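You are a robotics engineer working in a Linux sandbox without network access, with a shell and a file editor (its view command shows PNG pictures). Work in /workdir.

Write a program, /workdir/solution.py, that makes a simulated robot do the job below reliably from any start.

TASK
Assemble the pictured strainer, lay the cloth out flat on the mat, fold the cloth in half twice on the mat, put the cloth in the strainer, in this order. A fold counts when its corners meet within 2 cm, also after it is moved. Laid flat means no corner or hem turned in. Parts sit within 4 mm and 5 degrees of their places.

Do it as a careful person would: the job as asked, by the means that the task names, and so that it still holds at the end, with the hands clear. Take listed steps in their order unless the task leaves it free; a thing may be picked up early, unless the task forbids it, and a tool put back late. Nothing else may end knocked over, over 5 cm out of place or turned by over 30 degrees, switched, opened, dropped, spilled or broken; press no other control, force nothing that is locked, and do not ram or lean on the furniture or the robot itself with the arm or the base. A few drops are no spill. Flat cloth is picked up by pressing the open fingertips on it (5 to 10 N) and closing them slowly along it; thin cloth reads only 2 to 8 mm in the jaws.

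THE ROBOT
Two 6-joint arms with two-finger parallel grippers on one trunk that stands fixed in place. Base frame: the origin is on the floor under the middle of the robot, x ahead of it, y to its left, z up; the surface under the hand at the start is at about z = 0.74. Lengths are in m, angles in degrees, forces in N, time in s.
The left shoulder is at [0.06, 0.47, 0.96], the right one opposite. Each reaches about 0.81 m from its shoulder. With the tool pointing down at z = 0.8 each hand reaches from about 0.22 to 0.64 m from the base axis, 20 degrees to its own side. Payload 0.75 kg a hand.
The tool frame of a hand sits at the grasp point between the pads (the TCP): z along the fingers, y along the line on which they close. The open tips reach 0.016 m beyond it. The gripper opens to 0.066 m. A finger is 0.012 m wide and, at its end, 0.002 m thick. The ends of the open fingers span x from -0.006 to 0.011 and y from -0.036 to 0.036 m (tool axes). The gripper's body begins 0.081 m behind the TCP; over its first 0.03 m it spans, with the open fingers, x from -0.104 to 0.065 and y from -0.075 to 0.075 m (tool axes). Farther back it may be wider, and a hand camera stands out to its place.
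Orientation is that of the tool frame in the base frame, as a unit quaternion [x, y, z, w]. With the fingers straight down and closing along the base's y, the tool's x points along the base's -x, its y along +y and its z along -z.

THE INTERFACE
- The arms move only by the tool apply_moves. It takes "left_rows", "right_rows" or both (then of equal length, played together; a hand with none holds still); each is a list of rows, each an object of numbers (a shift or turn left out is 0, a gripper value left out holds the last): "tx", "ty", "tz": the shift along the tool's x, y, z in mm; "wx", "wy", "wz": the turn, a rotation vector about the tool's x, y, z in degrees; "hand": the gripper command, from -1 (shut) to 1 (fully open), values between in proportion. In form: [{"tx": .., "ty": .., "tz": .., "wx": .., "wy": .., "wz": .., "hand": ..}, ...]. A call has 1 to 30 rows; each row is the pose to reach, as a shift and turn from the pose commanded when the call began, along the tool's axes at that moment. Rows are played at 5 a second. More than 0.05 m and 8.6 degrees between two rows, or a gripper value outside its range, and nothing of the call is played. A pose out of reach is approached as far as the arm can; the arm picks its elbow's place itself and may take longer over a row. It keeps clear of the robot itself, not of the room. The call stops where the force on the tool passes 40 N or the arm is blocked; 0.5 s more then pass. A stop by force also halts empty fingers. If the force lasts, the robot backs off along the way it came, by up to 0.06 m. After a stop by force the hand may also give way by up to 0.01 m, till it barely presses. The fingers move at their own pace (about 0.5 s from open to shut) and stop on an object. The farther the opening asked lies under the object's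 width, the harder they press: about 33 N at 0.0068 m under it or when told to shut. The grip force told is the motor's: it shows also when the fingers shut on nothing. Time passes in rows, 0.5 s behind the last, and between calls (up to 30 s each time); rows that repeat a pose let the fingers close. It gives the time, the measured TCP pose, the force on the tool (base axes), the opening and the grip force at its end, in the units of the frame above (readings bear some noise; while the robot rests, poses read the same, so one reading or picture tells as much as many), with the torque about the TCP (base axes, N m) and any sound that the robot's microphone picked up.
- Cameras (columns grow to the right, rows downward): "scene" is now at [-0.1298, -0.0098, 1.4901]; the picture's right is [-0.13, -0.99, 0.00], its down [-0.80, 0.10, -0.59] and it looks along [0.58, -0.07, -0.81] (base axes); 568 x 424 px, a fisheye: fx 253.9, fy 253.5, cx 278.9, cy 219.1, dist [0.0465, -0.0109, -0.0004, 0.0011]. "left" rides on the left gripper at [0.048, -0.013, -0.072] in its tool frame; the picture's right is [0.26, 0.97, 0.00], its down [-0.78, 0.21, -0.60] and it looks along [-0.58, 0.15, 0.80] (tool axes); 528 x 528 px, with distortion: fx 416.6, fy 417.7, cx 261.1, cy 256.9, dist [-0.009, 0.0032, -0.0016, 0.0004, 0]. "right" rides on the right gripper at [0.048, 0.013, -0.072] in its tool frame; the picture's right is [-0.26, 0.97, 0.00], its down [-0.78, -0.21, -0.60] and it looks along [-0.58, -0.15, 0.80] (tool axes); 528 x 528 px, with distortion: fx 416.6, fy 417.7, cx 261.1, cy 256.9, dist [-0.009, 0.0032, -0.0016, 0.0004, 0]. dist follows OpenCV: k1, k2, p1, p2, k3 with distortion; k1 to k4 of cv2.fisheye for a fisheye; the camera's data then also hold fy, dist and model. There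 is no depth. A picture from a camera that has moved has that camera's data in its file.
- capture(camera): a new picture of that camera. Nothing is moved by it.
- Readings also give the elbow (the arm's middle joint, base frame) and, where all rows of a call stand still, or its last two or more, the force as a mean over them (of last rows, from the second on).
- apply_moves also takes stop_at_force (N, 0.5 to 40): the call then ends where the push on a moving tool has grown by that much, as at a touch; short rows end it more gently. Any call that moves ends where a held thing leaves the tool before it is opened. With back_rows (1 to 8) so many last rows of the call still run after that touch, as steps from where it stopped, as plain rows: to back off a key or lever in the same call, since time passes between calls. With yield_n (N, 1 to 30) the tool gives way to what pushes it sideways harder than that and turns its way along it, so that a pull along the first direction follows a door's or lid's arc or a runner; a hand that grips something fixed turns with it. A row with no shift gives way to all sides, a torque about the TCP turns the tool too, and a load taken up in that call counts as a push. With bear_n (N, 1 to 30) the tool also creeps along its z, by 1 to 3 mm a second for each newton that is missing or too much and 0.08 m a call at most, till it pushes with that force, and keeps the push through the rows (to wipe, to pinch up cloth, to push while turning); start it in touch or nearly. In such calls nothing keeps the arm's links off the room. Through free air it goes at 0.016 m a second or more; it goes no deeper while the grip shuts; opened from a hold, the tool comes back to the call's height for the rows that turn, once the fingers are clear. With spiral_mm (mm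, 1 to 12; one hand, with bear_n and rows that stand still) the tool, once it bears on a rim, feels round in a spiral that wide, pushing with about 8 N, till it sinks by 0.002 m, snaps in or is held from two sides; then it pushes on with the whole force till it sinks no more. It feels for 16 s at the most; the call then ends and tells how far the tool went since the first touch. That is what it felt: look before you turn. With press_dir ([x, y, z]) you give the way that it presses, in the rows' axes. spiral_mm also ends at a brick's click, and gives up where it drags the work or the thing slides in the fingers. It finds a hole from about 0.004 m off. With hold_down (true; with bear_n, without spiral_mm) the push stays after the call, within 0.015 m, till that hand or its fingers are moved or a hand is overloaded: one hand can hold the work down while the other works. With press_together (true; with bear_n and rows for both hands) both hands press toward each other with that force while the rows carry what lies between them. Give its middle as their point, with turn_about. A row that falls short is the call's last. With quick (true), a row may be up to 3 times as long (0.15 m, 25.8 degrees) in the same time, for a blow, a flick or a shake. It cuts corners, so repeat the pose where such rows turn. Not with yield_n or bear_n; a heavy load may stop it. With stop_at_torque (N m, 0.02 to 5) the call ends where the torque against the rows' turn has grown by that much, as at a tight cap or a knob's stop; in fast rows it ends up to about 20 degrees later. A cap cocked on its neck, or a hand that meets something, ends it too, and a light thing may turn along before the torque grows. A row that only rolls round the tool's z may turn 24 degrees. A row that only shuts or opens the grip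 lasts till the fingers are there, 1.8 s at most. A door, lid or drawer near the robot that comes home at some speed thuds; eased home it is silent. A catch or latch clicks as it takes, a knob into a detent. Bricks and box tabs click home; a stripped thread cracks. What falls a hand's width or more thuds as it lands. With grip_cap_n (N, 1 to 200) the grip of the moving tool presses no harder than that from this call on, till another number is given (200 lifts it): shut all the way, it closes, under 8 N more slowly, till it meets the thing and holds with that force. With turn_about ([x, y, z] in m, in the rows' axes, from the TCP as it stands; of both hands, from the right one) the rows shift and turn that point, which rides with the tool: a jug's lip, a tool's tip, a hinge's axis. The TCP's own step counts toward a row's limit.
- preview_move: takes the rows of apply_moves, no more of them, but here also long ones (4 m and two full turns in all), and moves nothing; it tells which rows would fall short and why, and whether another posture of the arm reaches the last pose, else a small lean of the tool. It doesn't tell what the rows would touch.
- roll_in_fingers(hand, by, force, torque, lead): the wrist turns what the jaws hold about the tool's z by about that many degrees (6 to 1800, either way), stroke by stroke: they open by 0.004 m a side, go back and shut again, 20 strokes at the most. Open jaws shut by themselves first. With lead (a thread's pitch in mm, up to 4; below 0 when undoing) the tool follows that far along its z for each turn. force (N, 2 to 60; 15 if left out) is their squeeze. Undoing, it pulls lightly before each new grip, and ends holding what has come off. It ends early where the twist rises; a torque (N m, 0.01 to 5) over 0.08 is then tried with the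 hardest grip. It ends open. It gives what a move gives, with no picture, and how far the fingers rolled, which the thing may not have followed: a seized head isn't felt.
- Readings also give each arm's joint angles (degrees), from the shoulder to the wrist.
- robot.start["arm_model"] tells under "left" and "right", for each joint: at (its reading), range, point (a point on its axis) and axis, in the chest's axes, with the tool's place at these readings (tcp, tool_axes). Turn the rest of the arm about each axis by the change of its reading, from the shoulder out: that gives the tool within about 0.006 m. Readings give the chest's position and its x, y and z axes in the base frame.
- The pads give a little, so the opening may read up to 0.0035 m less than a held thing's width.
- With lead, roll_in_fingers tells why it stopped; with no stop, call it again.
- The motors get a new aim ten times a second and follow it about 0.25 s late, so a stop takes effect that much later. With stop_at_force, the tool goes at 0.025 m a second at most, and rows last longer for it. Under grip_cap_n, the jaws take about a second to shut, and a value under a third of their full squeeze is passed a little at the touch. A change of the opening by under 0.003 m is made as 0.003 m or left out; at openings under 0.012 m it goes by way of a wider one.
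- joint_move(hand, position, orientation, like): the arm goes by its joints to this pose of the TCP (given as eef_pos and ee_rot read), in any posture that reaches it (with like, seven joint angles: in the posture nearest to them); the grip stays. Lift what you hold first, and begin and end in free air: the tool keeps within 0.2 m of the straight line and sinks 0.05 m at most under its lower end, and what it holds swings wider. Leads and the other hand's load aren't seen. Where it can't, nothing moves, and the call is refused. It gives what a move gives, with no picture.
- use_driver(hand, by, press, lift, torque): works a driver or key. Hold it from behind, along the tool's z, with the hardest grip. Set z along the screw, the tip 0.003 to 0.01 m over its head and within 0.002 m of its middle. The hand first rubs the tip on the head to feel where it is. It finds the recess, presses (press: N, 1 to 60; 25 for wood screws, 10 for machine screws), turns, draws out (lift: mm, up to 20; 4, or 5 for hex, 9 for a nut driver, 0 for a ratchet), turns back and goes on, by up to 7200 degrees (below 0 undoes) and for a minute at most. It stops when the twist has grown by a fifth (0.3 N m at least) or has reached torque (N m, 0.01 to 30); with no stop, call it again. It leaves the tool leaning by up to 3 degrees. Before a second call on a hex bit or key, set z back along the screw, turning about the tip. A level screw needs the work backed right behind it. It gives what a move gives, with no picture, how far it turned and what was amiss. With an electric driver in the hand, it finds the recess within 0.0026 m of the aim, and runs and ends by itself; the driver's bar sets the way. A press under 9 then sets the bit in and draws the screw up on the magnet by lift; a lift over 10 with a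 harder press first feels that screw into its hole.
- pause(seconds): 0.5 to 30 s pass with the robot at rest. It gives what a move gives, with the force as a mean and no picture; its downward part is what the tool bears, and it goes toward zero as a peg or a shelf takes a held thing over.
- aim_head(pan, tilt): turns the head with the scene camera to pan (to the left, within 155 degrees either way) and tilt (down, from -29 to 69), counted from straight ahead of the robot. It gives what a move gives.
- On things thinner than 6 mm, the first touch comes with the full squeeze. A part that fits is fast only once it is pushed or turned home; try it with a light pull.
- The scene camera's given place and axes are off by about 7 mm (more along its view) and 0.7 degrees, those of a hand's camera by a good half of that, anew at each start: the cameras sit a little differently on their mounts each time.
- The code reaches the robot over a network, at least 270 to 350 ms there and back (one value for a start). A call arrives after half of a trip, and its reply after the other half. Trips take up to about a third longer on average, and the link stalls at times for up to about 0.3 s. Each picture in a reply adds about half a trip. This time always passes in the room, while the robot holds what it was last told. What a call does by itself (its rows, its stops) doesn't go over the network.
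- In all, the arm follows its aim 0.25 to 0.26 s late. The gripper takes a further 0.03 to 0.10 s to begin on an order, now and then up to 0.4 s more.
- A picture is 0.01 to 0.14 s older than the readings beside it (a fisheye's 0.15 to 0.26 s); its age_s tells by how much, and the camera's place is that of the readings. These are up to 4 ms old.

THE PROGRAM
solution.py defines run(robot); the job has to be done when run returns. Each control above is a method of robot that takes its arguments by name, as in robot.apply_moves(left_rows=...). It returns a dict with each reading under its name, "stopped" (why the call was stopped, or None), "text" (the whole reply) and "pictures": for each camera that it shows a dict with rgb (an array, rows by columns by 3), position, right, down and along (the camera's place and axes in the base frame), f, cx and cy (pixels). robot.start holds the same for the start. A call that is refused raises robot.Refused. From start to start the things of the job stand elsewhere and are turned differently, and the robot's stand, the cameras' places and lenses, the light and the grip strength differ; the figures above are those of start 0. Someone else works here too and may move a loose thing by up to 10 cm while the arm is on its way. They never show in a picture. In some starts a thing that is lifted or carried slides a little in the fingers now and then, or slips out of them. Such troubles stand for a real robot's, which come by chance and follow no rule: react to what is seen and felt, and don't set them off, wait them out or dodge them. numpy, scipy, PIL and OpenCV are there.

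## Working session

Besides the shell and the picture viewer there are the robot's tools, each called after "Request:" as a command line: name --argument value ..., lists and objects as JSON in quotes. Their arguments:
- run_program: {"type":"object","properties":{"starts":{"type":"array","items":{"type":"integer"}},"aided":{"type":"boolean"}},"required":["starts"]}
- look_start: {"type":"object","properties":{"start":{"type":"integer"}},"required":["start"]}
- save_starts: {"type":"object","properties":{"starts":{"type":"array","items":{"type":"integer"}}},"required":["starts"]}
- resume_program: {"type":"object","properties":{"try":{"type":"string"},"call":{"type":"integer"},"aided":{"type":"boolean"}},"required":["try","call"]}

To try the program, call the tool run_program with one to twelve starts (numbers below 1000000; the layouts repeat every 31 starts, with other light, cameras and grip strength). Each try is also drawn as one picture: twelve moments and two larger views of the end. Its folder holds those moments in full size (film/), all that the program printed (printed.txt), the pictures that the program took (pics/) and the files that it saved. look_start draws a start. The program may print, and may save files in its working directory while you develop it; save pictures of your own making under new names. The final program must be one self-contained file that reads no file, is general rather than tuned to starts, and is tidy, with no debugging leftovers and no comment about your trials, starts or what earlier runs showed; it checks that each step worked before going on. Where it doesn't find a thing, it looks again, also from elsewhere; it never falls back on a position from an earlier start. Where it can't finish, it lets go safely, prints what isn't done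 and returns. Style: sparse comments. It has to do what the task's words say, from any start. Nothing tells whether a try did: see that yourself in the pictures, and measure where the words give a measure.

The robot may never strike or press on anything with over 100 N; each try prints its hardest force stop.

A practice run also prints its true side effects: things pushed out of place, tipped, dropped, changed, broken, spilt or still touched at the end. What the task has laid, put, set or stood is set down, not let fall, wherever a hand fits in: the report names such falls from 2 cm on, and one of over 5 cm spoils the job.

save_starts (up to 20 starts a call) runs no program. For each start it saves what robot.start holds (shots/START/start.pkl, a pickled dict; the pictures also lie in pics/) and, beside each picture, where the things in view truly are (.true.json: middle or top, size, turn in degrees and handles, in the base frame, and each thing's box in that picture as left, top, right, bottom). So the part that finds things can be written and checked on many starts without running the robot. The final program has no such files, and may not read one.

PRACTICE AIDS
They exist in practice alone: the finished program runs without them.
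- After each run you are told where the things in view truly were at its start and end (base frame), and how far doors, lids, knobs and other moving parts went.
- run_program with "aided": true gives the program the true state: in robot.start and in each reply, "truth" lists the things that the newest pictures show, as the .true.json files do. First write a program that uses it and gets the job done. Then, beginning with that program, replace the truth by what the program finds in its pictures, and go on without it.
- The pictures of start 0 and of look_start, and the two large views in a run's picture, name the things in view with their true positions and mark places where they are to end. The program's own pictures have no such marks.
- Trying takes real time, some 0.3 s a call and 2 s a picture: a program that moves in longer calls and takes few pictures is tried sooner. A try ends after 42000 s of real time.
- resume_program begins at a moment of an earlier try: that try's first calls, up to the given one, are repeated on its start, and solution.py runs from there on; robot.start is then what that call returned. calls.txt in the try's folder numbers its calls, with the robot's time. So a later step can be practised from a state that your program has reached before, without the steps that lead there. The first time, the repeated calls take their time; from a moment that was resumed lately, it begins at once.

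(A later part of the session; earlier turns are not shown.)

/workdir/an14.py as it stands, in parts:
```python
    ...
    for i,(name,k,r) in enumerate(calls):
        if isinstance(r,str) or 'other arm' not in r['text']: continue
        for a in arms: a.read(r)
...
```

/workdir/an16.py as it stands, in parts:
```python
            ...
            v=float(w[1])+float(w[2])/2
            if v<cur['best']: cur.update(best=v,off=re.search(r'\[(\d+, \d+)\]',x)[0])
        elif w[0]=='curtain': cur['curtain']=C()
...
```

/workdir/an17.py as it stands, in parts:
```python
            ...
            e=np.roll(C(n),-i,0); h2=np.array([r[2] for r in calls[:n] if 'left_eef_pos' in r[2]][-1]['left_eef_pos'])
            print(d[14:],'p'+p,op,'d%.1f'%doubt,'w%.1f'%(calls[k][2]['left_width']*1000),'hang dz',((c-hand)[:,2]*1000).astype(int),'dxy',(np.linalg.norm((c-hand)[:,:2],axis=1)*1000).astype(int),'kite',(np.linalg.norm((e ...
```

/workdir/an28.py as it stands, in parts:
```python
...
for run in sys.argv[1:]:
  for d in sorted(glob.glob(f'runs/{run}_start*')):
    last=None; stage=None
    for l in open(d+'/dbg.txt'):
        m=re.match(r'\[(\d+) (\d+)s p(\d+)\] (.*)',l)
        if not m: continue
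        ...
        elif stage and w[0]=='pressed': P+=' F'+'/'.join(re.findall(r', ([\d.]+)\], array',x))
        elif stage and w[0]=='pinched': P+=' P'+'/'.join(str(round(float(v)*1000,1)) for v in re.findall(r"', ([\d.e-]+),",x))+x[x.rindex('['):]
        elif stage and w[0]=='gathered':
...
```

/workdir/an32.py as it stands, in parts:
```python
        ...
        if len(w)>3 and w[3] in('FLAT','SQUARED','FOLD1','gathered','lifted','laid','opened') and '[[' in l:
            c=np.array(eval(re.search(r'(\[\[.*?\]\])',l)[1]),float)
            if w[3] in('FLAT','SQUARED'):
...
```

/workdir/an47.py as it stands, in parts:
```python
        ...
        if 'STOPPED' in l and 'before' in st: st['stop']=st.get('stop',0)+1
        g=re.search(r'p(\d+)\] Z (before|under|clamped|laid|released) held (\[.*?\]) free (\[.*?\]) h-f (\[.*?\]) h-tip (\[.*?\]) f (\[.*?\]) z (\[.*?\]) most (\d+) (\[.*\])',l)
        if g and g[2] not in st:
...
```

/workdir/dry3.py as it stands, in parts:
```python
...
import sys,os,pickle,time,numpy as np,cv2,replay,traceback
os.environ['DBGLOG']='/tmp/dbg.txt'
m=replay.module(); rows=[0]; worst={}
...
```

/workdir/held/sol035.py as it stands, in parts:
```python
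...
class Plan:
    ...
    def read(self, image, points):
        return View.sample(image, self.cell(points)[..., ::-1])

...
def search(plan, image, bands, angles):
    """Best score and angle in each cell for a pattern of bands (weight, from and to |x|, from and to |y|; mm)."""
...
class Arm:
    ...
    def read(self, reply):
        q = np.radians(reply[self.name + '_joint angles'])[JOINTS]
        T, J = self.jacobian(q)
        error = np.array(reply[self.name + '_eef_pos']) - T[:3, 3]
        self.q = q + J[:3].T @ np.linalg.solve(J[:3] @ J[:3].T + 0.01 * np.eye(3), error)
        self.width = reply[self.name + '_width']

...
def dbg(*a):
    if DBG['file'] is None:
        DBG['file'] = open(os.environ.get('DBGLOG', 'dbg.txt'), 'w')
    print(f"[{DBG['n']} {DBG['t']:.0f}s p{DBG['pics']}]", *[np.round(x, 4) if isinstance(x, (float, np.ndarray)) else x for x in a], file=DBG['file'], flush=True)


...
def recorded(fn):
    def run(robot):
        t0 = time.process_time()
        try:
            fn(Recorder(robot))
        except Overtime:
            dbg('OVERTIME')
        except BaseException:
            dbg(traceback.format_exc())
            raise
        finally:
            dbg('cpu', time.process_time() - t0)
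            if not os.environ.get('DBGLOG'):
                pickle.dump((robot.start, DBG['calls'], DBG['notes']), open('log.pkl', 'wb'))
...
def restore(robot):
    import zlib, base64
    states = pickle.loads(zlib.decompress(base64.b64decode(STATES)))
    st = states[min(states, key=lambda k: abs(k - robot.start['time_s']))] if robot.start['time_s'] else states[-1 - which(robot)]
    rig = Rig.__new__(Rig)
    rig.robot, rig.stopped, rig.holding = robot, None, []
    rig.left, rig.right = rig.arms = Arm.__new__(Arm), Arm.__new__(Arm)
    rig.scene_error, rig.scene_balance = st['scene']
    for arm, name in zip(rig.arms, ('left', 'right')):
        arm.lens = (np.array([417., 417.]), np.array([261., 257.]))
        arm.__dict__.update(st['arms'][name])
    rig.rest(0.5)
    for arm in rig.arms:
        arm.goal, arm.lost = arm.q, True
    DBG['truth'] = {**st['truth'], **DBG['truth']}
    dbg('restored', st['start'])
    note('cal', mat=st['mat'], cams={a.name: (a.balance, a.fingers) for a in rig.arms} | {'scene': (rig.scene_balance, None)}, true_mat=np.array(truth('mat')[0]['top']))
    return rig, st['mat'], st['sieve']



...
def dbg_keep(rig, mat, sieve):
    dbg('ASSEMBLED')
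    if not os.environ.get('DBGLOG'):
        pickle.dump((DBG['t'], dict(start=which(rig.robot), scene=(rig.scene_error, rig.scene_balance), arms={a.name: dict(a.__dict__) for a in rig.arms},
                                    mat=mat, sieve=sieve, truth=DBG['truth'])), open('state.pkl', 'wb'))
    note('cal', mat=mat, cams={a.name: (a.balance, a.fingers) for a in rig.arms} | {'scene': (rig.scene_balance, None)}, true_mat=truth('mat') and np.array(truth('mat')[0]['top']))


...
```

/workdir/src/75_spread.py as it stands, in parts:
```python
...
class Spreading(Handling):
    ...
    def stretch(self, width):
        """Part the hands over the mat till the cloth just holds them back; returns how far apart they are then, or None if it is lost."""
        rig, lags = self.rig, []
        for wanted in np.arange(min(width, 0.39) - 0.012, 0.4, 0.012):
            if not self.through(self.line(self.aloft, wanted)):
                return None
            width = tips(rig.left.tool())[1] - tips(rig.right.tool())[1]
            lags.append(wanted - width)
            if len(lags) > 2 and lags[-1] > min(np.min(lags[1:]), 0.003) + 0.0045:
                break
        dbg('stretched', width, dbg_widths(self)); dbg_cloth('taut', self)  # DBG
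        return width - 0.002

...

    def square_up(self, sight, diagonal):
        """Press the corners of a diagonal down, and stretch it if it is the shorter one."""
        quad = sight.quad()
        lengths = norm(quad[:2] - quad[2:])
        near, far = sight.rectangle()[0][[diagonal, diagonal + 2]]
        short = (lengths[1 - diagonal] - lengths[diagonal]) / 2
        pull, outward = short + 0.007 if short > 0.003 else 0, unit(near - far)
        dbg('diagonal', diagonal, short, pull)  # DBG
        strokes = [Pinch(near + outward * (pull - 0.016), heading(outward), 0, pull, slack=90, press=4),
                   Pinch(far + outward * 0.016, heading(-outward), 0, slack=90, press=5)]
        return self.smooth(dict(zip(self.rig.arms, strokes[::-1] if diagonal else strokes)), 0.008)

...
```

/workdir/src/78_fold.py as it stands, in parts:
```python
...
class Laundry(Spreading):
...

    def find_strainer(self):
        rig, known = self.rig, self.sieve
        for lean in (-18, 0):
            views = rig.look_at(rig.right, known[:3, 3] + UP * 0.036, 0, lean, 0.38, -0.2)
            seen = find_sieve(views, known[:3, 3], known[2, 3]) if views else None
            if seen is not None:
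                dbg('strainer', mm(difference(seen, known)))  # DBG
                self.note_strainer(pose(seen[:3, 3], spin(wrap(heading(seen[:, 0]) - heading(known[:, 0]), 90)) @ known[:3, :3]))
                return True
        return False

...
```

Request:
run_program --starts '[5,9,14,2,1,3,6,11]' --aided true

```text
start 5: the program ran to its end; ended at 1077 s after 538 calls; force stops 2, the hardest at 51 N; side effects: none; picture: runs/036_start5/film.png
truly, at the start (base frame, m): bearer rail middle [0.554, -0.361, 0.757], turned -89.0 degrees; bearer rail middle [0.635, -0.387, 0.757], turned -93.0 degrees; bearer rail middle [0.71, -0.41, 0.757], turned 96.0 degrees; strainer middle [0.372, 0.295, 0.758], turned -94.0 degrees; cloth middle [0.617, 0.239, 0.763], its own corners [[0.661, 0.328, 0.741], [0.643, 0.229, 0.741], [0.601, 0.123, 0.746], [0.646, 0.312, 0.765]], 22% lying open; mat top [0.453, -0.05, 0.744], turned 90.0 degrees; strain sieve top [0.372, 0.295, 0.751], turned -94.0 degrees; stoneware dish middle [0.398, -0.375, 0.765], turned -90.0 degrees
truly, at the end (base frame, m): bearer rail middle [0.322, -0.374, 0.791], turned -90.0 degrees; bearer rail middle [0.397, -0.374, 0.791], turned -90.0 degrees; bearer rail middle [0.472, -0.375, 0.791], turned 90.0 degrees; strainer middle [0.397, -0.375, 0.809], turned -90.0 degrees; cloth middle [0.401, -0.377, 0.815], its own corners [[0.371, -0.396, 0.803], [0.319, -0.423, 0.803], [0.318, -0.418, 0.806], [0.321, -0.432, 0.81]], 24% lying open; mat top [0.453, -0.05, 0.744], turned 90.0 degrees; strain sieve top [0.397, -0.375, 0.802], turned -90.0 degrees; stoneware dish middle [0.398, -0.375, 0.765], turned -90.0 degrees

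start 9: the program ran to its end; ended at 1523 s after 796 calls; force stops 4, the hardest at 46 N; side effects: none; picture: runs/036_start9/film.png
truly, at the start (base frame, m): bearer rail middle [0.545, -0.376, 0.757], turned -92.0 degrees; bearer rail middle [0.601, -0.354, 0.757], turned -83.0 degrees; bearer rail middle [0.679, -0.311, 0.757], turned 91.0 degrees; strainer middle [0.392, 0.32, 0.758], turned -93.0 degrees; cloth middle [0.601, 0.298, 0.757], its own corners [[0.647, 0.389, 0.741], [0.63, 0.29, 0.741], [0.591, 0.186, 0.766], [0.613, 0.357, 0.742]], 27% lying open; mat top [0.453, 0.0, 0.744], turned 90.0 degrees; strain sieve top [0.392, 0.32, 0.751], turned -93.0 degrees
truly, at the end (base frame, m): bearer rail middle [0.32, -0.324, 0.791], turned -90.0 degrees; bearer rail middle [0.395, -0.325, 0.791], turned -90.0 degrees; bearer rail middle [0.47, -0.325, 0.791], turned 90.0 degrees; strainer middle [0.395, -0.325, 0.809], turned -90.0 degrees; cloth middle [0.387, 0.053, 0.746], its own corners [[0.244, 0.107, 0.745], [0.518, 0.126, 0.745], [0.517, 0.126, 0.754], [0.246, 0.108, 0.746]], 51% lying open; mat top [0.453, 0.0, 0.744], turned 90.0 degrees; strain sieve top [0.395, -0.325, 0.802], turned -90.0 degrees; stoneware dish middle [0.396, -0.325, 0.765], turned -90.0 degrees

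start 14: the program ran to its end; ended at 1565 s after 748 calls; force stops 0; side effects: none; picture: runs/036_start14/film.png
truly, at the start (base frame, m): bearer rail middle [0.566, -0.297, 0.757], turned -89.0 degrees; bearer rail middle [0.612, -0.285, 0.757], turned -88.0 degrees; bearer rail middle [0.657, -0.26, 0.757], turned -87.0 degrees; strainer middle [0.379, 0.383, 0.758], turned 1.0 degrees; cloth middle [0.571, 0.336, 0.757], its own corners [[0.643, 0.421, 0.741], [0.642, 0.331, 0.744], [0.532, 0.228, 0.742], [0.58, 0.382, 0.762]], 27% lying open; mat top [0.453, 0.05, 0.744], turned 90.0 degrees; strain sieve top [0.379, 0.383, 0.751], turned 1.0 degrees
truly, at the end (base frame, m): bearer rail middle [0.323, -0.274, 0.791], turned -90.0 degrees; bearer rail middle [0.398, -0.274, 0.791], turned -90.0 degrees; bearer rail middle [0.473, -0.274, 0.791], turned -90.0 degrees; strainer middle [0.399, -0.275, 0.809], turned -90.0 degrees; cloth middle [0.509, 0.012, 0.752], its own corners [[0.48, -0.154, 0.77], [0.56, -0.057, 0.776], [0.562, 0.179, 0.751], [0.402, 0.073, 0.745]], 52% lying open; mat top [0.453, 0.05, 0.744], turned 90.0 degrees; strain sieve top [0.399, -0.275, 0.802], turned -90.0 degrees; stoneware dish middle [0.398, -0.275, 0.765], turned -90.0 degrees

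start 2: the program ran to its end; ended at 931 s after 507 calls; force stops 1, the hardest at 51 N; side effects: none; picture: runs/036_start2/film.png
truly, at the start (base frame, m): bearer rail middle [0.565, -0.299, 0.757], turned -91.0 degrees; bearer rail middle [0.603, -0.27, 0.757], turned -90.0 degrees; bearer rail middle [0.685, -0.237, 0.757], turned -92.0 degrees; strainer middle [0.386, 0.444, 0.758], turned -179.0 degrees; cloth middle [0.571, 0.336, 0.757], its own corners [[0.643, 0.421, 0.741], [0.642, 0.331, 0.744], [0.532, 0.228, 0.742], [0.58, 0.382, 0.762]], 27% lying open; mat top [0.453, 0.05, 0.744], turned 90.0 degrees; strain sieve top [0.386, 0.444, 0.751], turned -179.0 degrees; stoneware dish middle [0.398, -0.275, 0.765], turned -90.0 degrees; leaflet middle [0.794, 0.161, 0.873], turned -94.0 degrees
truly, at the end (base frame, m): bearer rail middle [0.323, -0.274, 0.791], turned -90.0 degrees; bearer rail middle [0.399, -0.274, 0.791], turned -90.0 degrees; bearer rail middle [0.473, -0.275, 0.791], turned -90.0 degrees; strainer middle [0.398, -0.276, 0.809], turned 90.0 degrees; cloth middle [0.393, -0.29, 0.812], its own corners [[0.316, -0.325, 0.81], [0.337, -0.337, 0.811], [0.31, -0.317, 0.823], [0.313, -0.327, 0.811]], 25% lying open; mat top [0.453, 0.05, 0.744], turned 90.0 degrees; strain sieve top [0.398, -0.276, 0.802], turned -90.0 degrees; stoneware dish middle [0.398, -0.275, 0.765], turned -90.0 degrees

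start 1: the program ran to its end; ended at 1507 s after 790 calls; force stops 1, the hardest at 49 N; side effects: none; picture: runs/036_start1/film.png
truly, at the start (base frame, m): bearer rail middle [0.558, -0.252, 0.757], turned -96.0 degrees; bearer rail middle [0.716, -0.315, 0.757], turned -87.0 degrees; bearer rail middle [0.633, -0.25, 0.757], turned -81.0 degrees; strainer middle [0.381, 0.395, 0.758], turned -84.0 degrees; cloth middle [0.584, 0.402, 0.755], its own corners [[0.677, 0.468, 0.742], [0.644, 0.372, 0.741], [0.53, 0.336, 0.741], [0.572, 0.469, 0.774]], 31% lying open; mat top [0.453, 0.1, 0.744], turned 90.0 degrees; strain sieve top [0.381, 0.395, 0.751], turned -84.0 degrees
truly, at the end (base frame, m): bearer rail middle [0.323, -0.226, 0.791], turned -90.0 degrees; bearer rail middle [0.473, -0.225, 0.791], turned -90.0 degrees; bearer rail middle [0.398, -0.225, 0.791], turned -90.0 degrees; strainer middle [0.397, -0.226, 0.809], turned -90.0 degrees; cloth middle [0.385, 0.131, 0.746], its own corners [[0.242, 0.18, 0.743], [0.515, 0.209, 0.745], [0.516, 0.21, 0.75], [0.245, 0.183, 0.744]], 51% lying open; mat top [0.453, 0.1, 0.744], turned 90.0 degrees; strain sieve top [0.397, -0.226, 0.802], turned -90.0 degrees; stoneware dish middle [0.398, -0.225, 0.765], turned -90.0 degrees

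start 3: the program ran to its end; ended at 1539 s after 760 calls; force stops 2, the hardest at 50 N; side effects: none; picture: runs/036_start3/film.png
truly, at the start (base frame, m): bearer rail middle [0.552, -0.363, 0.757], turned -89.0 degrees; bearer rail middle [0.601, -0.381, 0.757], turned -90.0 degrees; bearer rail middle [0.692, -0.368, 0.757], turned -91.0 degrees; strainer middle [0.378, 0.307, 0.758], turned 7.0 degrees; cloth middle [0.599, 0.244, 0.757], its own corners [[0.668, 0.329, 0.741], [0.64, 0.242, 0.741], [0.576, 0.154, 0.741], [0.602, 0.232, 0.781]], 29% lying open; mat top [0.453, -0.05, 0.744], turned 90.0 degrees; strain sieve top [0.378, 0.307, 0.751], turned 7.0 degrees
truly, at the end (base frame, m): bearer rail middle [0.323, -0.374, 0.791], turned -90.0 degrees; bearer rail middle [0.398, -0.374, 0.791], turned -90.0 degrees; bearer rail middle [0.473, -0.375, 0.791], turned -90.0 degrees; strainer middle [0.398, -0.375, 0.809], turned -90.0 degrees; cloth middle [0.465, -0.058, 0.748], its own corners [[0.31, 0.047, 0.748], [0.427, -0.157, 0.746], [0.569, -0.16, 0.747], [0.553, 0.089, 0.757]], 78% lying open; mat top [0.453, -0.05, 0.744], turned 90.0 degrees; strain sieve top [0.398, -0.375, 0.802], turned -90.0 degrees; stoneware dish middle [0.398, -0.375, 0.765], turned -90.0 degrees

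start 6: the program ran to its end; ended at 1580 s after 821 calls; force stops 2, the hardest at 50 N; side effects: none; picture: runs/036_start6/film.png
truly, at the start (base frame, m): bearer rail middle [0.553, -0.373, 0.757], turned -87.0 degrees; bearer rail middle [0.603, -0.385, 0.757], turned -89.0 degrees; bearer rail middle [0.682, -0.332, 0.757], turned -92.0 degrees; strainer middle [0.375, 0.323, 0.758], turned 84.0 degrees; cloth middle [0.613, 0.262, 0.758], its own corners [[0.685, 0.328, 0.741], [0.648, 0.24, 0.741], [0.573, 0.196, 0.749], [0.603, 0.341, 0.757]], 23% lying open; mat top [0.453, -0.05, 0.744], turned 90.0 degrees; strain sieve top [0.375, 0.323, 0.751], turned 84.0 degrees; stoneware dish middle [0.398, -0.375, 0.765], turned -90.0 degrees
truly, at the end (base frame, m): bearer rail middle [0.323, -0.373, 0.791], turned -90.0 degrees; bearer rail middle [0.398, -0.375, 0.791], turned -90.0 degrees; bearer rail middle [0.473, -0.375, 0.791], turned -90.0 degrees; strainer middle [0.398, -0.374, 0.809], turned 90.0 degrees; cloth middle [0.465, -0.029, 0.747], its own corners [[0.554, -0.172, 0.769], [0.325, -0.155, 0.747], [0.345, 0.121, 0.745], [0.56, 0.081, 0.775]], 87% lying open; mat top [0.453, -0.05, 0.744], turned 90.0 degrees; strain sieve top [0.398, -0.374, 0.802], turned -90.0 degrees; stoneware dish middle [0.398, -0.375, 0.765], turned -90.0 degrees

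start 11: the program ran to its end; ended at 1257 s after 670 calls; force stops 1, the hardest at 43 N; side effects: none; picture: runs/036_start11/film.png
truly, at the start (base frame, m): bearer rail middle [0.549, -0.353, 0.757], turned 88.0 degrees; bearer rail middle [0.602, -0.261, 0.757], turned -95.0 degrees; bearer rail middle [0.673, -0.314, 0.757], turned -93.0 degrees; strainer middle [0.38, 0.384, 0.758], turned -85.0 degrees; cloth middle [0.59, 0.355, 0.762], its own corners [[0.643, 0.438, 0.741], [0.619, 0.343, 0.741], [0.57, 0.251, 0.743], [0.612, 0.408, 0.742]], 23% lying open; mat top [0.453, 0.05, 0.744], turned 90.0 degrees; strain sieve top [0.38, 0.384, 0.751], turned -85.0 degrees; stoneware dish middle [0.398, -0.275, 0.765], turned -90.0 degrees
truly, at the end (base frame, m): bearer rail middle [0.322, -0.274, 0.791], turned 90.0 degrees; bearer rail middle [0.397, -0.275, 0.791], turned -90.0 degrees; bearer rail middle [0.472, -0.275, 0.791], turned -90.0 degrees; strainer middle [0.397, -0.275, 0.809], turned -90.0 degrees; cloth middle [0.395, -0.277, 0.813], its own corners [[0.323, -0.318, 0.804], [0.327, -0.314, 0.803], [0.317, -0.314, 0.813], [0.316, -0.316, 0.804]], 24% lying open; mat top [0.453, 0.05, 0.744], turned 90.0 degrees; strain sieve top [0.397, -0.275, 0.802], turned -90.0 degrees; stoneware dish middle [0.398, -0.275, 0.765], turned -90.0 degrees
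```

```bash
cd /workdir && cat > sumr.py <<'E'
"""sumr.py RUN [starts]: one line per cloth step"""
import sys,glob,re
import numpy as np
def detail(x):
    if float(x.split()[2])<0.75: return ''
    c=np.array(eval(re.search(r'(\[\[.*?\]\])',x)[1]),float); c=c[np.argsort((np.degrees(np.arctan2(*(c-c.mean(0))[:,1::-1].T))-90)%360)]
    n=np.linalg.norm; return ' [z %s s %s]'%(' '.join('%d'%z for z in c[:,2]),' '.join('%d'%s for s in n(c-np.roll(c,-1,0),axis=1)))
run=sys.argv[1]
ds=[f'runs/{run}_start{s}' for s in sys.argv[2:]] or sorted(glob.glob(f'runs/{run}_start*'),key=lambda d:int(d.split('start')[1]))
for d in ds:
    L=open(d+'/dbg.txt').read().split('\n'); line=''; on=False
    print('==',d)
    for l in L:
        m=re.match(r'\[(\d+) (\d+)s p(\d+)\] (.*)',l)
        if not m: continue
        n,t,p,x=m.groups(); w=x.split()
        if not w: continue
        if w[0] in('ASSEMBLED','restored'): on=True
        if not on: continue
        if w[0]=='STEP':
            if w[1]=='find_strainer': continue
            print(line); line=f"{n}/{t}s/p{p} {w[1]}"
        elif w[0] in('STATE','BRUSHED','SQUARED'): line+=f" => p{p} {w[2]}"+detail(x)
        elif w[0]=='FLAT': line+=' FLAT'
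        elif w[0]=='area': line+=' a'+w[1][:4]
        elif w[0]=='DONE': line+='' if w[2]=='True' else ' '+w[2].upper()
        elif w[0]=='CORNER': line+=f" C{w[1][0]} off{w[-3]}"
        elif w[0]=='hem': hem=' (%s %s %s %s)'%(w[1][:4],w[-1],w[-2][0],re.search(r'\[(\d+, \d+)\]',x)[1]); line+=hem*(w[1]!='inf')
        elif w[0]=='pinched': line+=' P'+'/'.join(str(round(float(v)*1000,1)) for v in re.findall(r"', ([\d.e-]+),",x))
        elif w[0]=='kite': line+=f" kite{w[2]}"
        elif w[0]=='tip': line+=' '+re.search(r'off (\d+) ([\d.]{3,4})',x)[0][4:].replace(' ','@')
        elif w[0]=='stretched': line+=f' str{w[1][:5]}'
        elif w[0]=='STOPPED': line+=' STOP:'+('arm' if 'other arm' in x else 'slip' if 'left the tool' in x else x[8:40])
        elif w[0] in('TROUBLE','NO'): line+=' !'+x[8:50]
        elif w[0]=='diagonal': line+=f' D{w[1]} {float(w[2])*1000:.0f}>{float(w[3])*1000:.0f}'
        elif w[0]=='brush': line+=f' c{w[1]}'
        elif w[0]=='faults': line+=' f'+re.sub(r'[. ]+',' ',x[7:]).replace(' ]',']').replace('[ ','[')
        elif w[0]=='Z' and w[1]=='seen' and 'most' in x:
            g=lambda k:re.search(k+r' (\[.*?\])',x)[1].replace(' ','')
            line+=f" => p{p} held{g('held')} free{g('free')} z{g(' z')} most "+re.search(r'most (\d+)',x)[1]
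        elif w[0]=='Z' and w[1]=='clamped': line+=' clamp'+re.findall(r'\[[^\[]*\]',x)[-1].replace(' ','')
        elif w[0]=='folded?': line+=' F'+w[1]+re.sub(r'[. ]+',' ',re.search(r'\[.*\]',x)[0]).replace(' ]',']')+'%.0f'%(1000*float(w[-1]))
        elif w[0] in('AGAIN','OVERTIME','FAILED'): line+=' '+w[0]
        elif w[0]=='in': line+=' '+x
    print(line)
E
python3 sumr.py 036 5 2 11 9
```

```text
== runs/036_start5
 => p48 0.22 a0.23
200/350s/p48 open_out Cl off5 P2.6 kite0.38 a0.40 19@0.18 62@0.18 P2.2 str0.222 kite0.35 a0.31 19@0.22 P2.2 str0.233 kite0.45 a0.42 70@0.20 P2.2 str0.249 => p54 0.44 a0.47
281/528s/p54 lay_by_corners (10.1 near F 25, 41) P2.2/2.9 str0.177 => p56 0.75 [z 3 4 6 5 s 236 270 192 193] a0.79
304/593s/p56 lay_by_corners (6.60 near F 43, 1) (1.66 near T 1, 14) (5.01 near T 14, 36) P2.2/5.8 => p58 0.94 [z 1 1 32 14 s 269 256 251 256] a1.01
324/666s/p58 square_up D1 -1>0 P0.0/0.0
333/688s/p58 square_up D0 1>0 P0.0/0.0 => p60 0.94 [z 1 1 13 13 s 271 262 266 257]
346/713s/p60 square_up D0 4>11 P0.0/0.0 => p64 0.97 [z 1 1 8 13 s 274 273 274 258] FLAT
364/748s/p65 fold_once P2.2/2.2 => p67 held[2,1,2] free[-4,-5,2] z[1,3,6,4] most 278 F1[275 138 276 137]5
380/789s/p67 turn_strip => p69 held[1,-1,2] free[-6,2,2] z[1,3,1,-1] most 278 F1[135 279 136 278]6
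401/843s/p69 fold_again STOP:stopped in row 1 (right hand): t STOP:stopped in row 1 (right hand): t clamp[2.9,2.9] => p74 held[4,10,-17] free[-4,2,2] z[1,3,10,27] most 31 F1[137 145 138 136]8
452/922s/p74 pat P0.0 => p76 held[6,-8,-9] free[-4,2,3] z[1,4,8,17] most 18 F2[138 149 139 138]6 F2[138 149 139 138]6
465/951s/p77 slide => p81 held[-4,9,-12] free[2,-3,2] z[-3,-1,4,16] most 21 F2[138 141 137 141]3
490/997s/p81 lift_into_sieve STOP:stopped in row 1 (right hand): t clamp[65.6,3.8] => p87 held[-3,14,-4] free[-52,-27,0] z[59,59,62,66] most 62 F2[168 98 151 137]15 in sieve 0.1067 0.2557 False
== runs/036_start2
 => p52 0.27 a0.27
219/359s/p52 open_out Cl off3 P2.5 kite0.46 a0.45 86@0.23 27@0.29 13@0.17 P2.5 str0.204 kite0.46 a0.44 46@0.16 P0.0 P0.0 P2.5 str0.168 => p57 0.94 [z 2 1 2 17 s 271 253 196 271] a1.00 f[6 6 53 14]
288/510s/p57 brush c2 => p59 0.95 [z 2 1 1 16 s 271 252 196 271] a1.01
311/545s/p59 lay_by_corners (1.43 near T 0, 2) P1.8/2.2 => p61 0.99 [z 5 4 13 13 s 270 267 257 263] a1.05
330/595s/p61 square_up D0 -2>0 P0.0/0.0
339/615s/p61 square_up D1 2>0 P0.0/0.0 => p63 1.0 [z 3 5 10 10 s 271 272 261 268] FLAT
355/644s/p64 fold_once P2.2/2.2 => p66 held[-1,5,10] free[0,6,8] z[1,9,11,1] most 276 F1[278 139 278 138]5
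371/684s/p66 turn_strip => p68 held[4,2,9] free[6,2,8] z[1,9,6,-3] most 272 F1[139 278 138 276]5
392/740s/p68 fold_again STOP:stopped in row 1 (left hand): th clamp[2.9,2.5] => p73 held[-1,22,-13] free[6,-1,8] z[1,9,11,24] most 32 F1[140 144 142 137]11
436/805s/p73 pat P0.0 => p75 held[-3,6,-12] free[4,-1,3] z[1,4,6,18] most 20 F2[141 142 141 137]6 F2[141 142 141 137]6
451/833s/p76 slide => p78 held[2,-7,-14] free[-4,2,3] z[-3,0,1,15] most 21 F2[138 144 137 147]8
470/867s/p78 lift_into_sieve clamp[65.5,4.0] => p86 held[3,-10,-12] free[-21,12,-1] z[67,66,67,79] most 35 F2[129 126 144 144]5 in sieve 0.0971 0.2547 False
== runs/036_start11
 => p48 0.23 a0.24
198/332s/p48 open_out Cl off5 P2.1 kite0.43 a0.42 43@0.27 P6.5 str0.298 kite0.63 a0.60 19@0.22 P0.0 P0.0 P2.7 str0.221 => p53 0.85 [z 20 1 6 1 s 257 221 264 226] a0.91 f[49 23 26 20]
267/496s/p53 brush c0 => p55 0.85 [z 19 1 6 1 s 266 221 264 234] a0.91 f[33 23 25 25]
290/532s/p55 brush c3 => p57 0.96 [z 19 1 1 8 s 265 274 266 262] a1.03
313/567s/p57 square_up D1 -10>0 P0.0/0.0
320/586s/p57 square_up D0 10>17 P0.0/0.0 => p61 0.99 [z 18 1 1 7 s 266 275 273 269] FLAT
338/618s/p62 fold_once P1.9/1.9 => p64 held[5,-14,0] free[-29,-25,11] z[6,17,1,1] most 290 F1[291 138 278 153]21 AGAIN => p64 0.54 a0.57
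354/658s/p64 open_out Cl off2 P0.0 P0.0 FALSE => p66 0.54 a0.55
371/689s/p66 lay_by_corners (1.59 near T 0, 1) P1.7/2.1 => p68 0.97 [z 4 1 15 2 s 278 262 265 273] a1.06
390/735s/p68 square_up D1 -1>0 P0.0/0.0
398/755s/p68 square_up D0 1>0 P0.0/0.0 => p72 0.98 [z 3 1 12 1 s 278 267 270 274] FLAT
416/786s/p73 fold_once P1.9/2.1 => p75 held[-1,-3,4] free[0,1,2] z[8,10,5,1] most 276 F1[275 137 280 141]6
433/827s/p75 turn_strip => p79 held[-3,0,3] free[2,1,3] z[7,10,0,-3] most 275 F1[138 277 138 280]5
456/895s/p79 fold_again STOP:stopped in row 1 (left hand): th clamp[3.0,3.0] => p86 held[6,24,-12] free[1,0,3] z[6,9,9,21] most 32 F1[139 144 138 136]8
504/970s/p86 pat P0.0 => p90 held[3,7,-16] free[1,0,3] z[3,6,6,22] most 23 F2[139 143 138 134]7 F2[139 143 138 134]7
522/1005s/p91 slide => p95 held[-3,-5,-17] free[-1,1,3] z[-2,1,0,17] most 22 F2[139 143 138 144]7
545/1044s/p95 lift_into_sieve clamp[65.9,0.0] FALSE => p101 held[-4,-3,-18] free[-2,2,3] z[-2,1,0,18] most 23 F2[138 140 138 142]7
575/1093s/p101 slide => p105 held[-4,-5,-18] free[-2,1,3] z[-2,1,0,18] most 23 F2[138 143 138 144]7
591/1121s/p105 lift_into_sieve clamp[65.9,2.5] FALSE => p111 held[-5,-3,-16] free[-2,2,3] z[-3,0,1,17] most 21 F2[139 140 138 144]8
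620/1168s/p111 slide => p115 held[-4,-4,-15] free[-3,1,4] z[-3,1,2,17] most 21 F2[139 143 138 145]6
636/1195s/p115 lift_into_sieve clamp[65.9,3.4] => p121 held[-1,-2,-9] free[-4,-4,1] z[59,60,60,69] most 14 F2[135 117 142 135]5 in sieve 0.0878 0.2431 False
== runs/036_start9
 => p53 0.27 a0.27
206/347s/p53 open_out Cl off2 P2.4 kite0.35 a0.37 16@0.23 P1.5 str0.345 kite0.37 a0.39 10@0.16 P0.0 P2.1 str0.188 => p58 0.81 [z 9 10 10 1 s 269 270 227 227] a0.87 f[37 12 34 42]
280/502s/p58 brush c3 => p60 0.81 [z 9 9 8 1 s 270 271 236 207] a0.88 f[34 12 36 54]
304/540s/p60 brush c2 => p62 0.81 [z 9 9 8 1 s 270 271 236 207] a0.88 f[33 14 32 50]
328/576s/p62 brush c0 => p64 0.83 [z 9 10 8 2 s 270 271 241 204] a0.91
350/609s/p64 lay_by_corners (1.51 near T 1, 1) P2.1/2.1 => p66 0.95 [z 4 5 13 15 s 272 271 270 253] a1.03 f[14 5 12 18]
369/655s/p66 brush c3 => p70 0.96 [z 4 5 13 12 s 272 271 270 265] a1.03
396/695s/p70 square_up D0 -5>0 P0.0/0.0
405/716s/p70 square_up D1 5>12 P0.0/0.0 => p72 0.98 [z 3 5 5 11 s 275 275 274 269] FLAT
421/746s/p73 fold_once P2.1/2.4 => p75 held[-2,5,1] free[4,6,5] z[1,6,8,7] most 280 F1[274 138 290 140]8 AGAIN => p75 0.52 a0.54
437/787s/p75 open_out Cl off2 P2.7 kite0.42 a0.48 37@0.31 P4.2 str0.335 kite0.55 a0.52 22@0.22 P0.6 P0.0 P3.0 str0.221 kite0.63 a0.60 24@0.18 P1.2 P1.8 str0.204 => p81 0.5 a0.56
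533/1012s/p81 open_out Cl off21 P0.0 P2.1 kite0.42 a0.49 99@0.22 19@0.24 P2.1 str0.290 kite0.51 a0.51 26@0.21 P2.7 str0.244 kite0.34 a0.36 21@0.22 P0.0 P1.8 str0.282 => p87 0.6 a0.66
632/1215s/p87 lay_by_corners (0.84 near T 4, 2) P2.4/2.4 => p89 0.96 [z 7 6 17 16 s 273 267 270 259] a1.05
652/1262s/p89 square_up D1 -0>0 P0.0/0.0
662/1283s/p89 square_up D0 0>0 P0.0/0.0 => p91 0.97 [z 6 6 14 14 s 274 272 272 268] FLAT
677/1312s/p92 fold_once P2.4/2.1 => p94 held[-2,3,1] free[0,0,9] z[1,10,7,6] most 277 F1[274 138 288 137]9
693/1351s/p94 turn_strip => p96 held[3,2,2] free[-1,0,8] z[2,10,2,0] most 276 F1[136 276 137 280]5
712/1398s/p96 fold_again STOP:stopped in row 1 (left hand): th STOP:stopped in row 1 (left hand): th STOP:stopped in row 1 (left hand): th FALSE => p98 held[3,2,2] free[-1,0,8] z[2,10,2,0] most 276 F1[135 275 137 280]15
745/1444s/p98 turn_strip => p100 held[2,2,2] free[-1,0,9] z[1,10,2,0] most 274 F1[137 275 137 282]5
760/1471s/p100 fold_again STOP:stopped in row 1 (left hand): th STOP:stopped in row 1 (left hand): th STOP:stopped in row 1 (left hand): th FALSE => p102 held[2,1,1] free[-1,0,9] z[1,10,2,1] most 274 F1[137 277 137 279]4 OVERTIME
```

```bash
cd /workdir && python3 sumr.py 036 14 1 3 6
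```

```text
== runs/036_start14
 => p53 0.27 a0.27
223/383s/p53 open_out Cl off4 P6.7 kite0.37 a0.41 73@0.26 P2.6 str0.281 kite0.53 a0.43 19@0.21 P0.0 P0.0 P3.0 str0.216 kite0.49 a0.42 46@0.24 P3.5 P1.8 FALSE => p60 0.18 a0.18
309/593s/p60 open_out Cl off37 P5.3 kite0.17 a0.11 FALSE => p65 0.18 a0.17
330/642s/p65 open_out Cl off45 P4.2 kite0.15 a0.18 FALSE => p68 0.16 a0.17
347/687s/p68 open_out Cl off1 P1.8 kite0.36 a0.40 19@0.19 P2.1 str0.249 => p72 0.92 [z 8 6 18 26 s 269 252 262 247] a1.00 f[7 6 16 13]
387/781s/p72 brush c2 => p74 0.92 [z 8 6 15 26 s 269 268 263 247] a1.01
409/817s/p74 square_up D1 -4>0 P0.0/0.0
418/838s/p74 square_up D0 4>11 P0.0/0.0 => p76 0.96 [z 8 5 14 10 s 272 269 270 270]
431/863s/p76 lay_by_corners (1.68 near T 0, 4) (1.68 near T 0, 4) (6.71 near T 7, 0) STOP:slip P17.9/18.6 FALSE => p78 0.92 [z 12 1 14 12 s 266 261 268 259] a1.00 f[18 10 14 10]
446/900s/p78 brush c0 => p80 0.93 [z 11 1 14 12 s 268 261 268 263] a1.01
468/935s/p80 square_up D1 -4>0 P0.0/0.0
477/957s/p80 square_up D0 4>11 P0.0/0.0 => p82 0.97 [z 12 1 13 7 s 267 269 272 268] FLAT
492/986s/p83 fold_once P2.2/7.7 => p85 held[-33,13,-2] free[7,6,11] z[4,15,1,3] most 281 F1[280 149 274 139]15 AGAIN => p85 0.52 a0.55
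508/1031s/p85 open_out Cl off1 P1.1 P2.4 kite0.48 a0.54 64@0.25 P1.9 str0.289 kite0.55 a0.52 20@0.21 P1.9 str0.220 => p90 0.95 [z 4 2 18 20 s 274 264 253 264] a1.03
573/1174s/p90 square_up D0 -6>0 P0.0/0.0
582/1195s/p90 square_up D1 6>13 P0.0/0.0 => p92 0.98 [z 4 1 10 11 s 276 273 269 273]
594/1220s/p92 draw_on_mat => p94 0.97 [z 4 1 10 12 s 274 272 270 272] FLAT
613/1253s/p95 fold_once P2.2/2.2 => p97 held[-3,-5,4] free[-24,-3,2] z[3,5,5,1] most 279 F1[272 138 277 145]7
630/1296s/p97 turn_strip => p99 held[-5,3,6] free[-3,22,1] z[5,6,3,-3] most 272 F1[122 280 143 274]6 AGAIN => p99 0.5 a0.51
649/1350s/p99 open_out Cl off4 P2.2 kite0.39 a0.40 43@0.22 P3.5 str0.259 kite0.41 a0.35 23@0.19 P0.0 P2.2 str0.216 kite0.64 a0.64 85@0.23 P0.0 P8.2 P1.4 str0.252 => p105 0.52 a0.58 OVERTIME
== runs/036_start1
 => p54 0.31 a0.33
241/392s/p54 open_out Cl off4 P2.2 kite0.42 a0.43 89@0.24 P2.2 str0.266 kite0.59 a0.55 19@0.19 P1.9 str0.22 => p59 0.85 [z 12 1 9 1 s 272 230 231 255] a0.89 f[31 16 24 37]
300/517s/p59 brush c3 => p61 0.86 [z 12 1 9 1 s 271 230 258 248] a0.91 f[27 17 25 25]
323/552s/p61 brush c0 => p63 0.86 [z 12 1 9 1 s 272 229 258 248] a0.91 f[28 16 24 23]
344/585s/p63 brush c2 => p65 0.86 [z 12 1 8 1 s 270 231 261 248] a0.92
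367/622s/p65 lay_by_corners (1.92 near T 3, 1) P2.6/2.2 => p67 0.98 [z 1 1 12 7 s 276 266 268 271] a1.05
384/677s/p67 square_up D0 -4>0 P0.0/0.0
394/700s/p67 square_up D1 4>11 P0.0/0.0 => p71 1.0 [z 1 1 12 4 s 277 270 270 275]
410/729s/p71 square_up D0 4>10 P0.0/0.0 => p73 1.0 [z 1 1 9 4 s 276 272 271 275] FLAT
425/760s/p74 fold_once P1.9/2.2 => p76 held[0,1,2] free[-2,4,3] z[7,10,3,1] most 277 F1[278 138 286 139]6
441/801s/p76 turn_strip => p80 held[2,0,2] free[5,1,4] z[7,11,-1,-3] most 276 F1[138 277 139 282]6
465/854s/p80 fold_again STOP:stopped in row 1 (left hand): th clamp[3.0,7.8] => p85 held[5,8,-11] free[5,0,3] z[3,6,15,26] most 25 F1[139 145 147 139]20
508/922s/p85 pat P0.0 => p87 held[4,-8,-11] free[4,0,1] z[2,3,8,19] most 19 F2[140 146 148 138]20 AGAIN => p87 0.27 a0.28
519/947s/p87 open_out Cl off6 P0.0 P0.0 FALSE => p89 0.27 a0.27
538/983s/p89 open_out Cl off9 P3.0 kite0.28 a0.30 FALSE => p94 0.33 a0.35
558/1034s/p94 open_out Cl off5 P1.5 kite0.49 a0.51 51@0.27 P1.9 str0.328 kite0.46 a0.44 22@0.22 P2.2 str0.225 => p99 0.81 [z 1 5 15 24 s 274 223 241 184] a0.85 f[37 21 24 40]
617/1171s/p99 brush c3 => p101 0.83 [z 1 5 15 1 s 274 221 247 235] a0.88 f[28 23 20 39]
639/1205s/p101 brush c0 => p103 0.83 [z 1 5 15 1 s 274 222 247 237] a0.88 f[24 19 20 41]
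661/1238s/p103 brush c2 => p105 0.89 [z 1 6 8 13 s 274 223 267 228] a0.95 f[16 20 19 25]
683/1273s/p105 brush c1 => p107 0.89 [z 1 5 8 13 s 275 223 267 227] a0.95
705/1309s/p107 lay_by_corners (1.89 near T 3, 2) P1.9/2.2 => p109 0.99 [z 1 3 16 9 s 272 264 270 271] a1.04
724/1357s/p109 square_up D0 -3>0 P0.0/0.0
733/1380s/p109 square_up D1 3>10 P0.0/0.0 => p113 1.0 [z 1 2 12 9 s 275 273 273 273] FLAT
749/1409s/p114 fold_once P2.2/2.2 => p116 held[-3,4,-1] free[0,1,3] z[1,4,3,4] most 278 F1[279 139 281 138]6
766/1451s/p116 turn_strip => p120 held[3,3,1] free[1,1,5] z[1,6,0,-1] most 275 F1[138 277 139 280]5 OVERTIME
== runs/036_start3
 => p48 0.29 a0.31
198/339s/p48 open_out Cl off73 P2.4 kite0.33 a0.37 12@0.23 32@0.22 FALSE => p53 0.33 a0.38
220/396s/p53 open_out Cl off10 P2.3 kite0.37 a0.37 16@0.24 P1.9 str0.299 kite0.42 a0.44 19@0.18 P1.9 str0.205 => p58 0.73 a0.79
281/526s/p58 lay_by_corners (6.61 near T 2, 27) (1.74 near T 26, 2) STOP:slip P6.0/6.0 FALSE => p60 0.74 a0.79
297/573s/p60 lay_by_corners (6.26 near F 12, 30) P2.5/2.9 str0.219 => p62 0.78 [z 19 4 11 3 s 265 252 234 192] a0.83
320/639s/p62 lay_by_corners (1.56 near T 4, 2) STOP:slip P8.0/7.9 FALSE => p64 0.81 [z 12 5 10 2 s 264 264 243 184] a0.86 f[109 14 15 102]
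334/670s/p64 brush c0 => p66 0.82 [z 11 5 10 2 s 269 264 243 189] a0.88 f[93 14 12 87]
355/705s/p66 brush c3 => p68 0.82 [z 11 5 10 2 s 269 264 243 190] a0.88
376/738s/p68 lay_by_corners (7.03 near T 3, 10) (1.73 near T 3, 3) P2.2/2.3 => p70 0.97 [z 3 1 17 15 s 261 265 269 256] a1.04 f[26 6 15 10]
394/796s/p70 brush c0 => p72 0.97 [z 2 1 17 15 s 267 264 270 262] a1.05
417/832s/p72 square_up D0 -1>0 P0.0/0.0
425/852s/p72 square_up D1 1>0 P0.0/0.0 => p74 0.98 [z 4 1 11 13 s 267 273 272 265] FLAT
441/882s/p75 fold_once P2.1/2.1 => p77 held[-1,-3,5] free[-1,-12,3] z[4,7,10,5] most 279 F1[279 138 275 140]5
457/925s/p77 turn_strip => p79 held[-4,0,7] free[-13,-2,3] z[4,7,6,-1] most 279 F1[137 275 136 280]11
477/978s/p79 fold_again STOP:stopped in row 1 (right hand): t clamp[3.0,2.9] => p84 held[6,18,-11] free[-12,2,0] z[3,3,19,30] most 30 F1[139 137 143 134]11
521/1045s/p84 pat P0.0 => p86 held[3,6,-11] free[-8,4,0] z[1,1,9,20] most 20 F2[138 137 142 139]12 F2[138 137 142 139]12
536/1076s/p87 slide => p89 held[-5,-4,-12] free[8,-5,0] z[-3,-3,6,18] most 22 F2[147 140 143 147]14
557/1112s/p89 lift_into_sieve STOP:stopped in row 1 (right hand): t clamp[65.7,3.3] => p95 held[-4,-2,-13] free[8,-71,-3] z[62,59,59,72] most 72 F2[232 86 139 263]116 in sieve 0.1199 0.2904 False AGAIN => p95 0.26 a0.29
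604/1187s/p95 open_out Cr off30 P0.0 P1.4 => p99 0.4 a0.39
625/1235s/p99 lay_by_corners (1.18 far F 3, 33) STOP:slip P12.5/13.2 FALSE => p101 0.41 a0.41
640/1262s/p101 open_out Cl off37 P3.1 kite0.33 a0.32 77@0.19 P5.4 str0.226 kite0.59 a0.56 22@0.16 P0.0 P2.0 str0.171 kite0.68 a0.69 87@0.19 P0.0 P0.0 P2.7 str0.227 => p107 0.71 a0.76
741/1486s/p107 lay_by_corners (1.21 near T 2, 15) P6.0/7.0 => p109 0.78 [z 4 2 3 13 s 234 142 249 246] a0.85 f[18 82 42 20] OVERTIME
== runs/036_start6
 => p59 0.23 a0.23
264/430s/p59 open_out Cl off2 P2.1 kite0.45 a0.45 84@0.22 P5.4 str0.246 kite0.46 a0.41 19@0.20 P0.0 P1.6 str0.225 kite0.5 a0.55 63@0.17 P0.0 P2.2 str0.256 => p65 0.44 a0.48
361/634s/p65 lay_by_corners (3.22 near F 25, 2) P1.8/5.5 str0.173 => p67 0.81 [z -3 15 18 4 s 264 236 220 161] a0.87 f[31 28 21 64]
385/693s/p67 brush c3 => p69 0.84 [z -3 15 15 4 s 266 231 249 160] a0.90 f[29 30 21 54]
408/731s/p69 brush c1 => p71 0.84 [z -3 14 15 4 s 269 231 249 160] a0.90 f[30 27 20 51]
430/766s/p71 brush c0 => p73 0.84 [z -3 14 16 4 s 267 232 249 161] a0.90 f[28 27 22 50]
452/800s/p73 brush c2 => p75 0.85 [z -3 14 17 4 s 268 240 251 161] a0.90
474/836s/p75 lay_by_corners (1.54 near T 2, 6) P2.2/1.9 => p79 0.96 [z 4 4 1 12 s 272 267 262 256] a1.03 f[5 8 13 28]
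496/887s/p79 brush c3 => p81 0.96 [z 4 5 1 13 s 271 267 265 267] a1.03
519/924s/p81 square_up D1 -10>0 P0.0/0.0
528/946s/p81 square_up D0 10>17 P0.0/0.0 => p85 0.98 [z 3 4 1 13 s 274 273 270 269]
545/976s/p85 square_up D0 3>10 P0.0/0.0 => p89 0.99 [z 3 4 1 13 s 274 274 271 269] FLAT
563/1011s/p90 fold_once P2.2/2.1 => p92 held[2,0,2] free[-4,-3,8] z[1,9,7,5] most 275 F1[276 140 281 139]5
579/1054s/p92 turn_strip => p94 held[0,-2,2] free[-4,4,8] z[1,9,1,-1] most 275 F1[136 277 139 280]4
599/1107s/p94 fold_again STOP:stopped in row 1 (left hand): th STOP:stopped in row 1 (left hand): th clamp[4.0,2.5] => p99 held[3,12,-3] free[-1,4,3] z[1,4,19,22] most 21 F1[139 146 141 137]17
650/1184s/p99 pat P0.0 => p101 held[3,7,-3] free[-2,4,1] z[1,2,18,21] most 20 F2[140 144 144 136]16 AGAIN => p101 0.27 a0.27
663/1210s/p101 open_out Cl off6 P1.8 kite0.41 a0.43 51@0.26 P3.0 str0.300 kite0.48 a0.49 19@0.22 P2.5 str0.228 => p106 0.76 [z 6 1 33 12 s 270 225 232 235] a0.84
720/1342s/p106 lay_by_corners (1.58 near T 5, 0) P2.3/2.4 => p108 0.96 [z 15 4 16 15 s 273 263 264 263] a1.03
739/1393s/p108 square_up D0 -0>0 P0.0/0.0
748/1414s/p108 square_up D1 0>0 P0.0/0.0 => p112 0.97 [z 13 4 7 11 s 274 270 273 268] FLAT
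767/1448s/p113 fold_once P2.2/2.1 => p115 held[-1,-9,5] free[-17,-13,15] z[1,16,8,3] most 286 F1[279 142 280 141]17 AGAIN => p115 0.5 a0.54
783/1489s/p115 open_out Cl off2 P1.5 kite0.41 a0.46 102@0.21 17@0.22 P4.0 str0.241 => p119 0.87 [z 1 3 25 31 s 277 230 253 220] a0.94 f[18 15 25 27] OVERTIME
```

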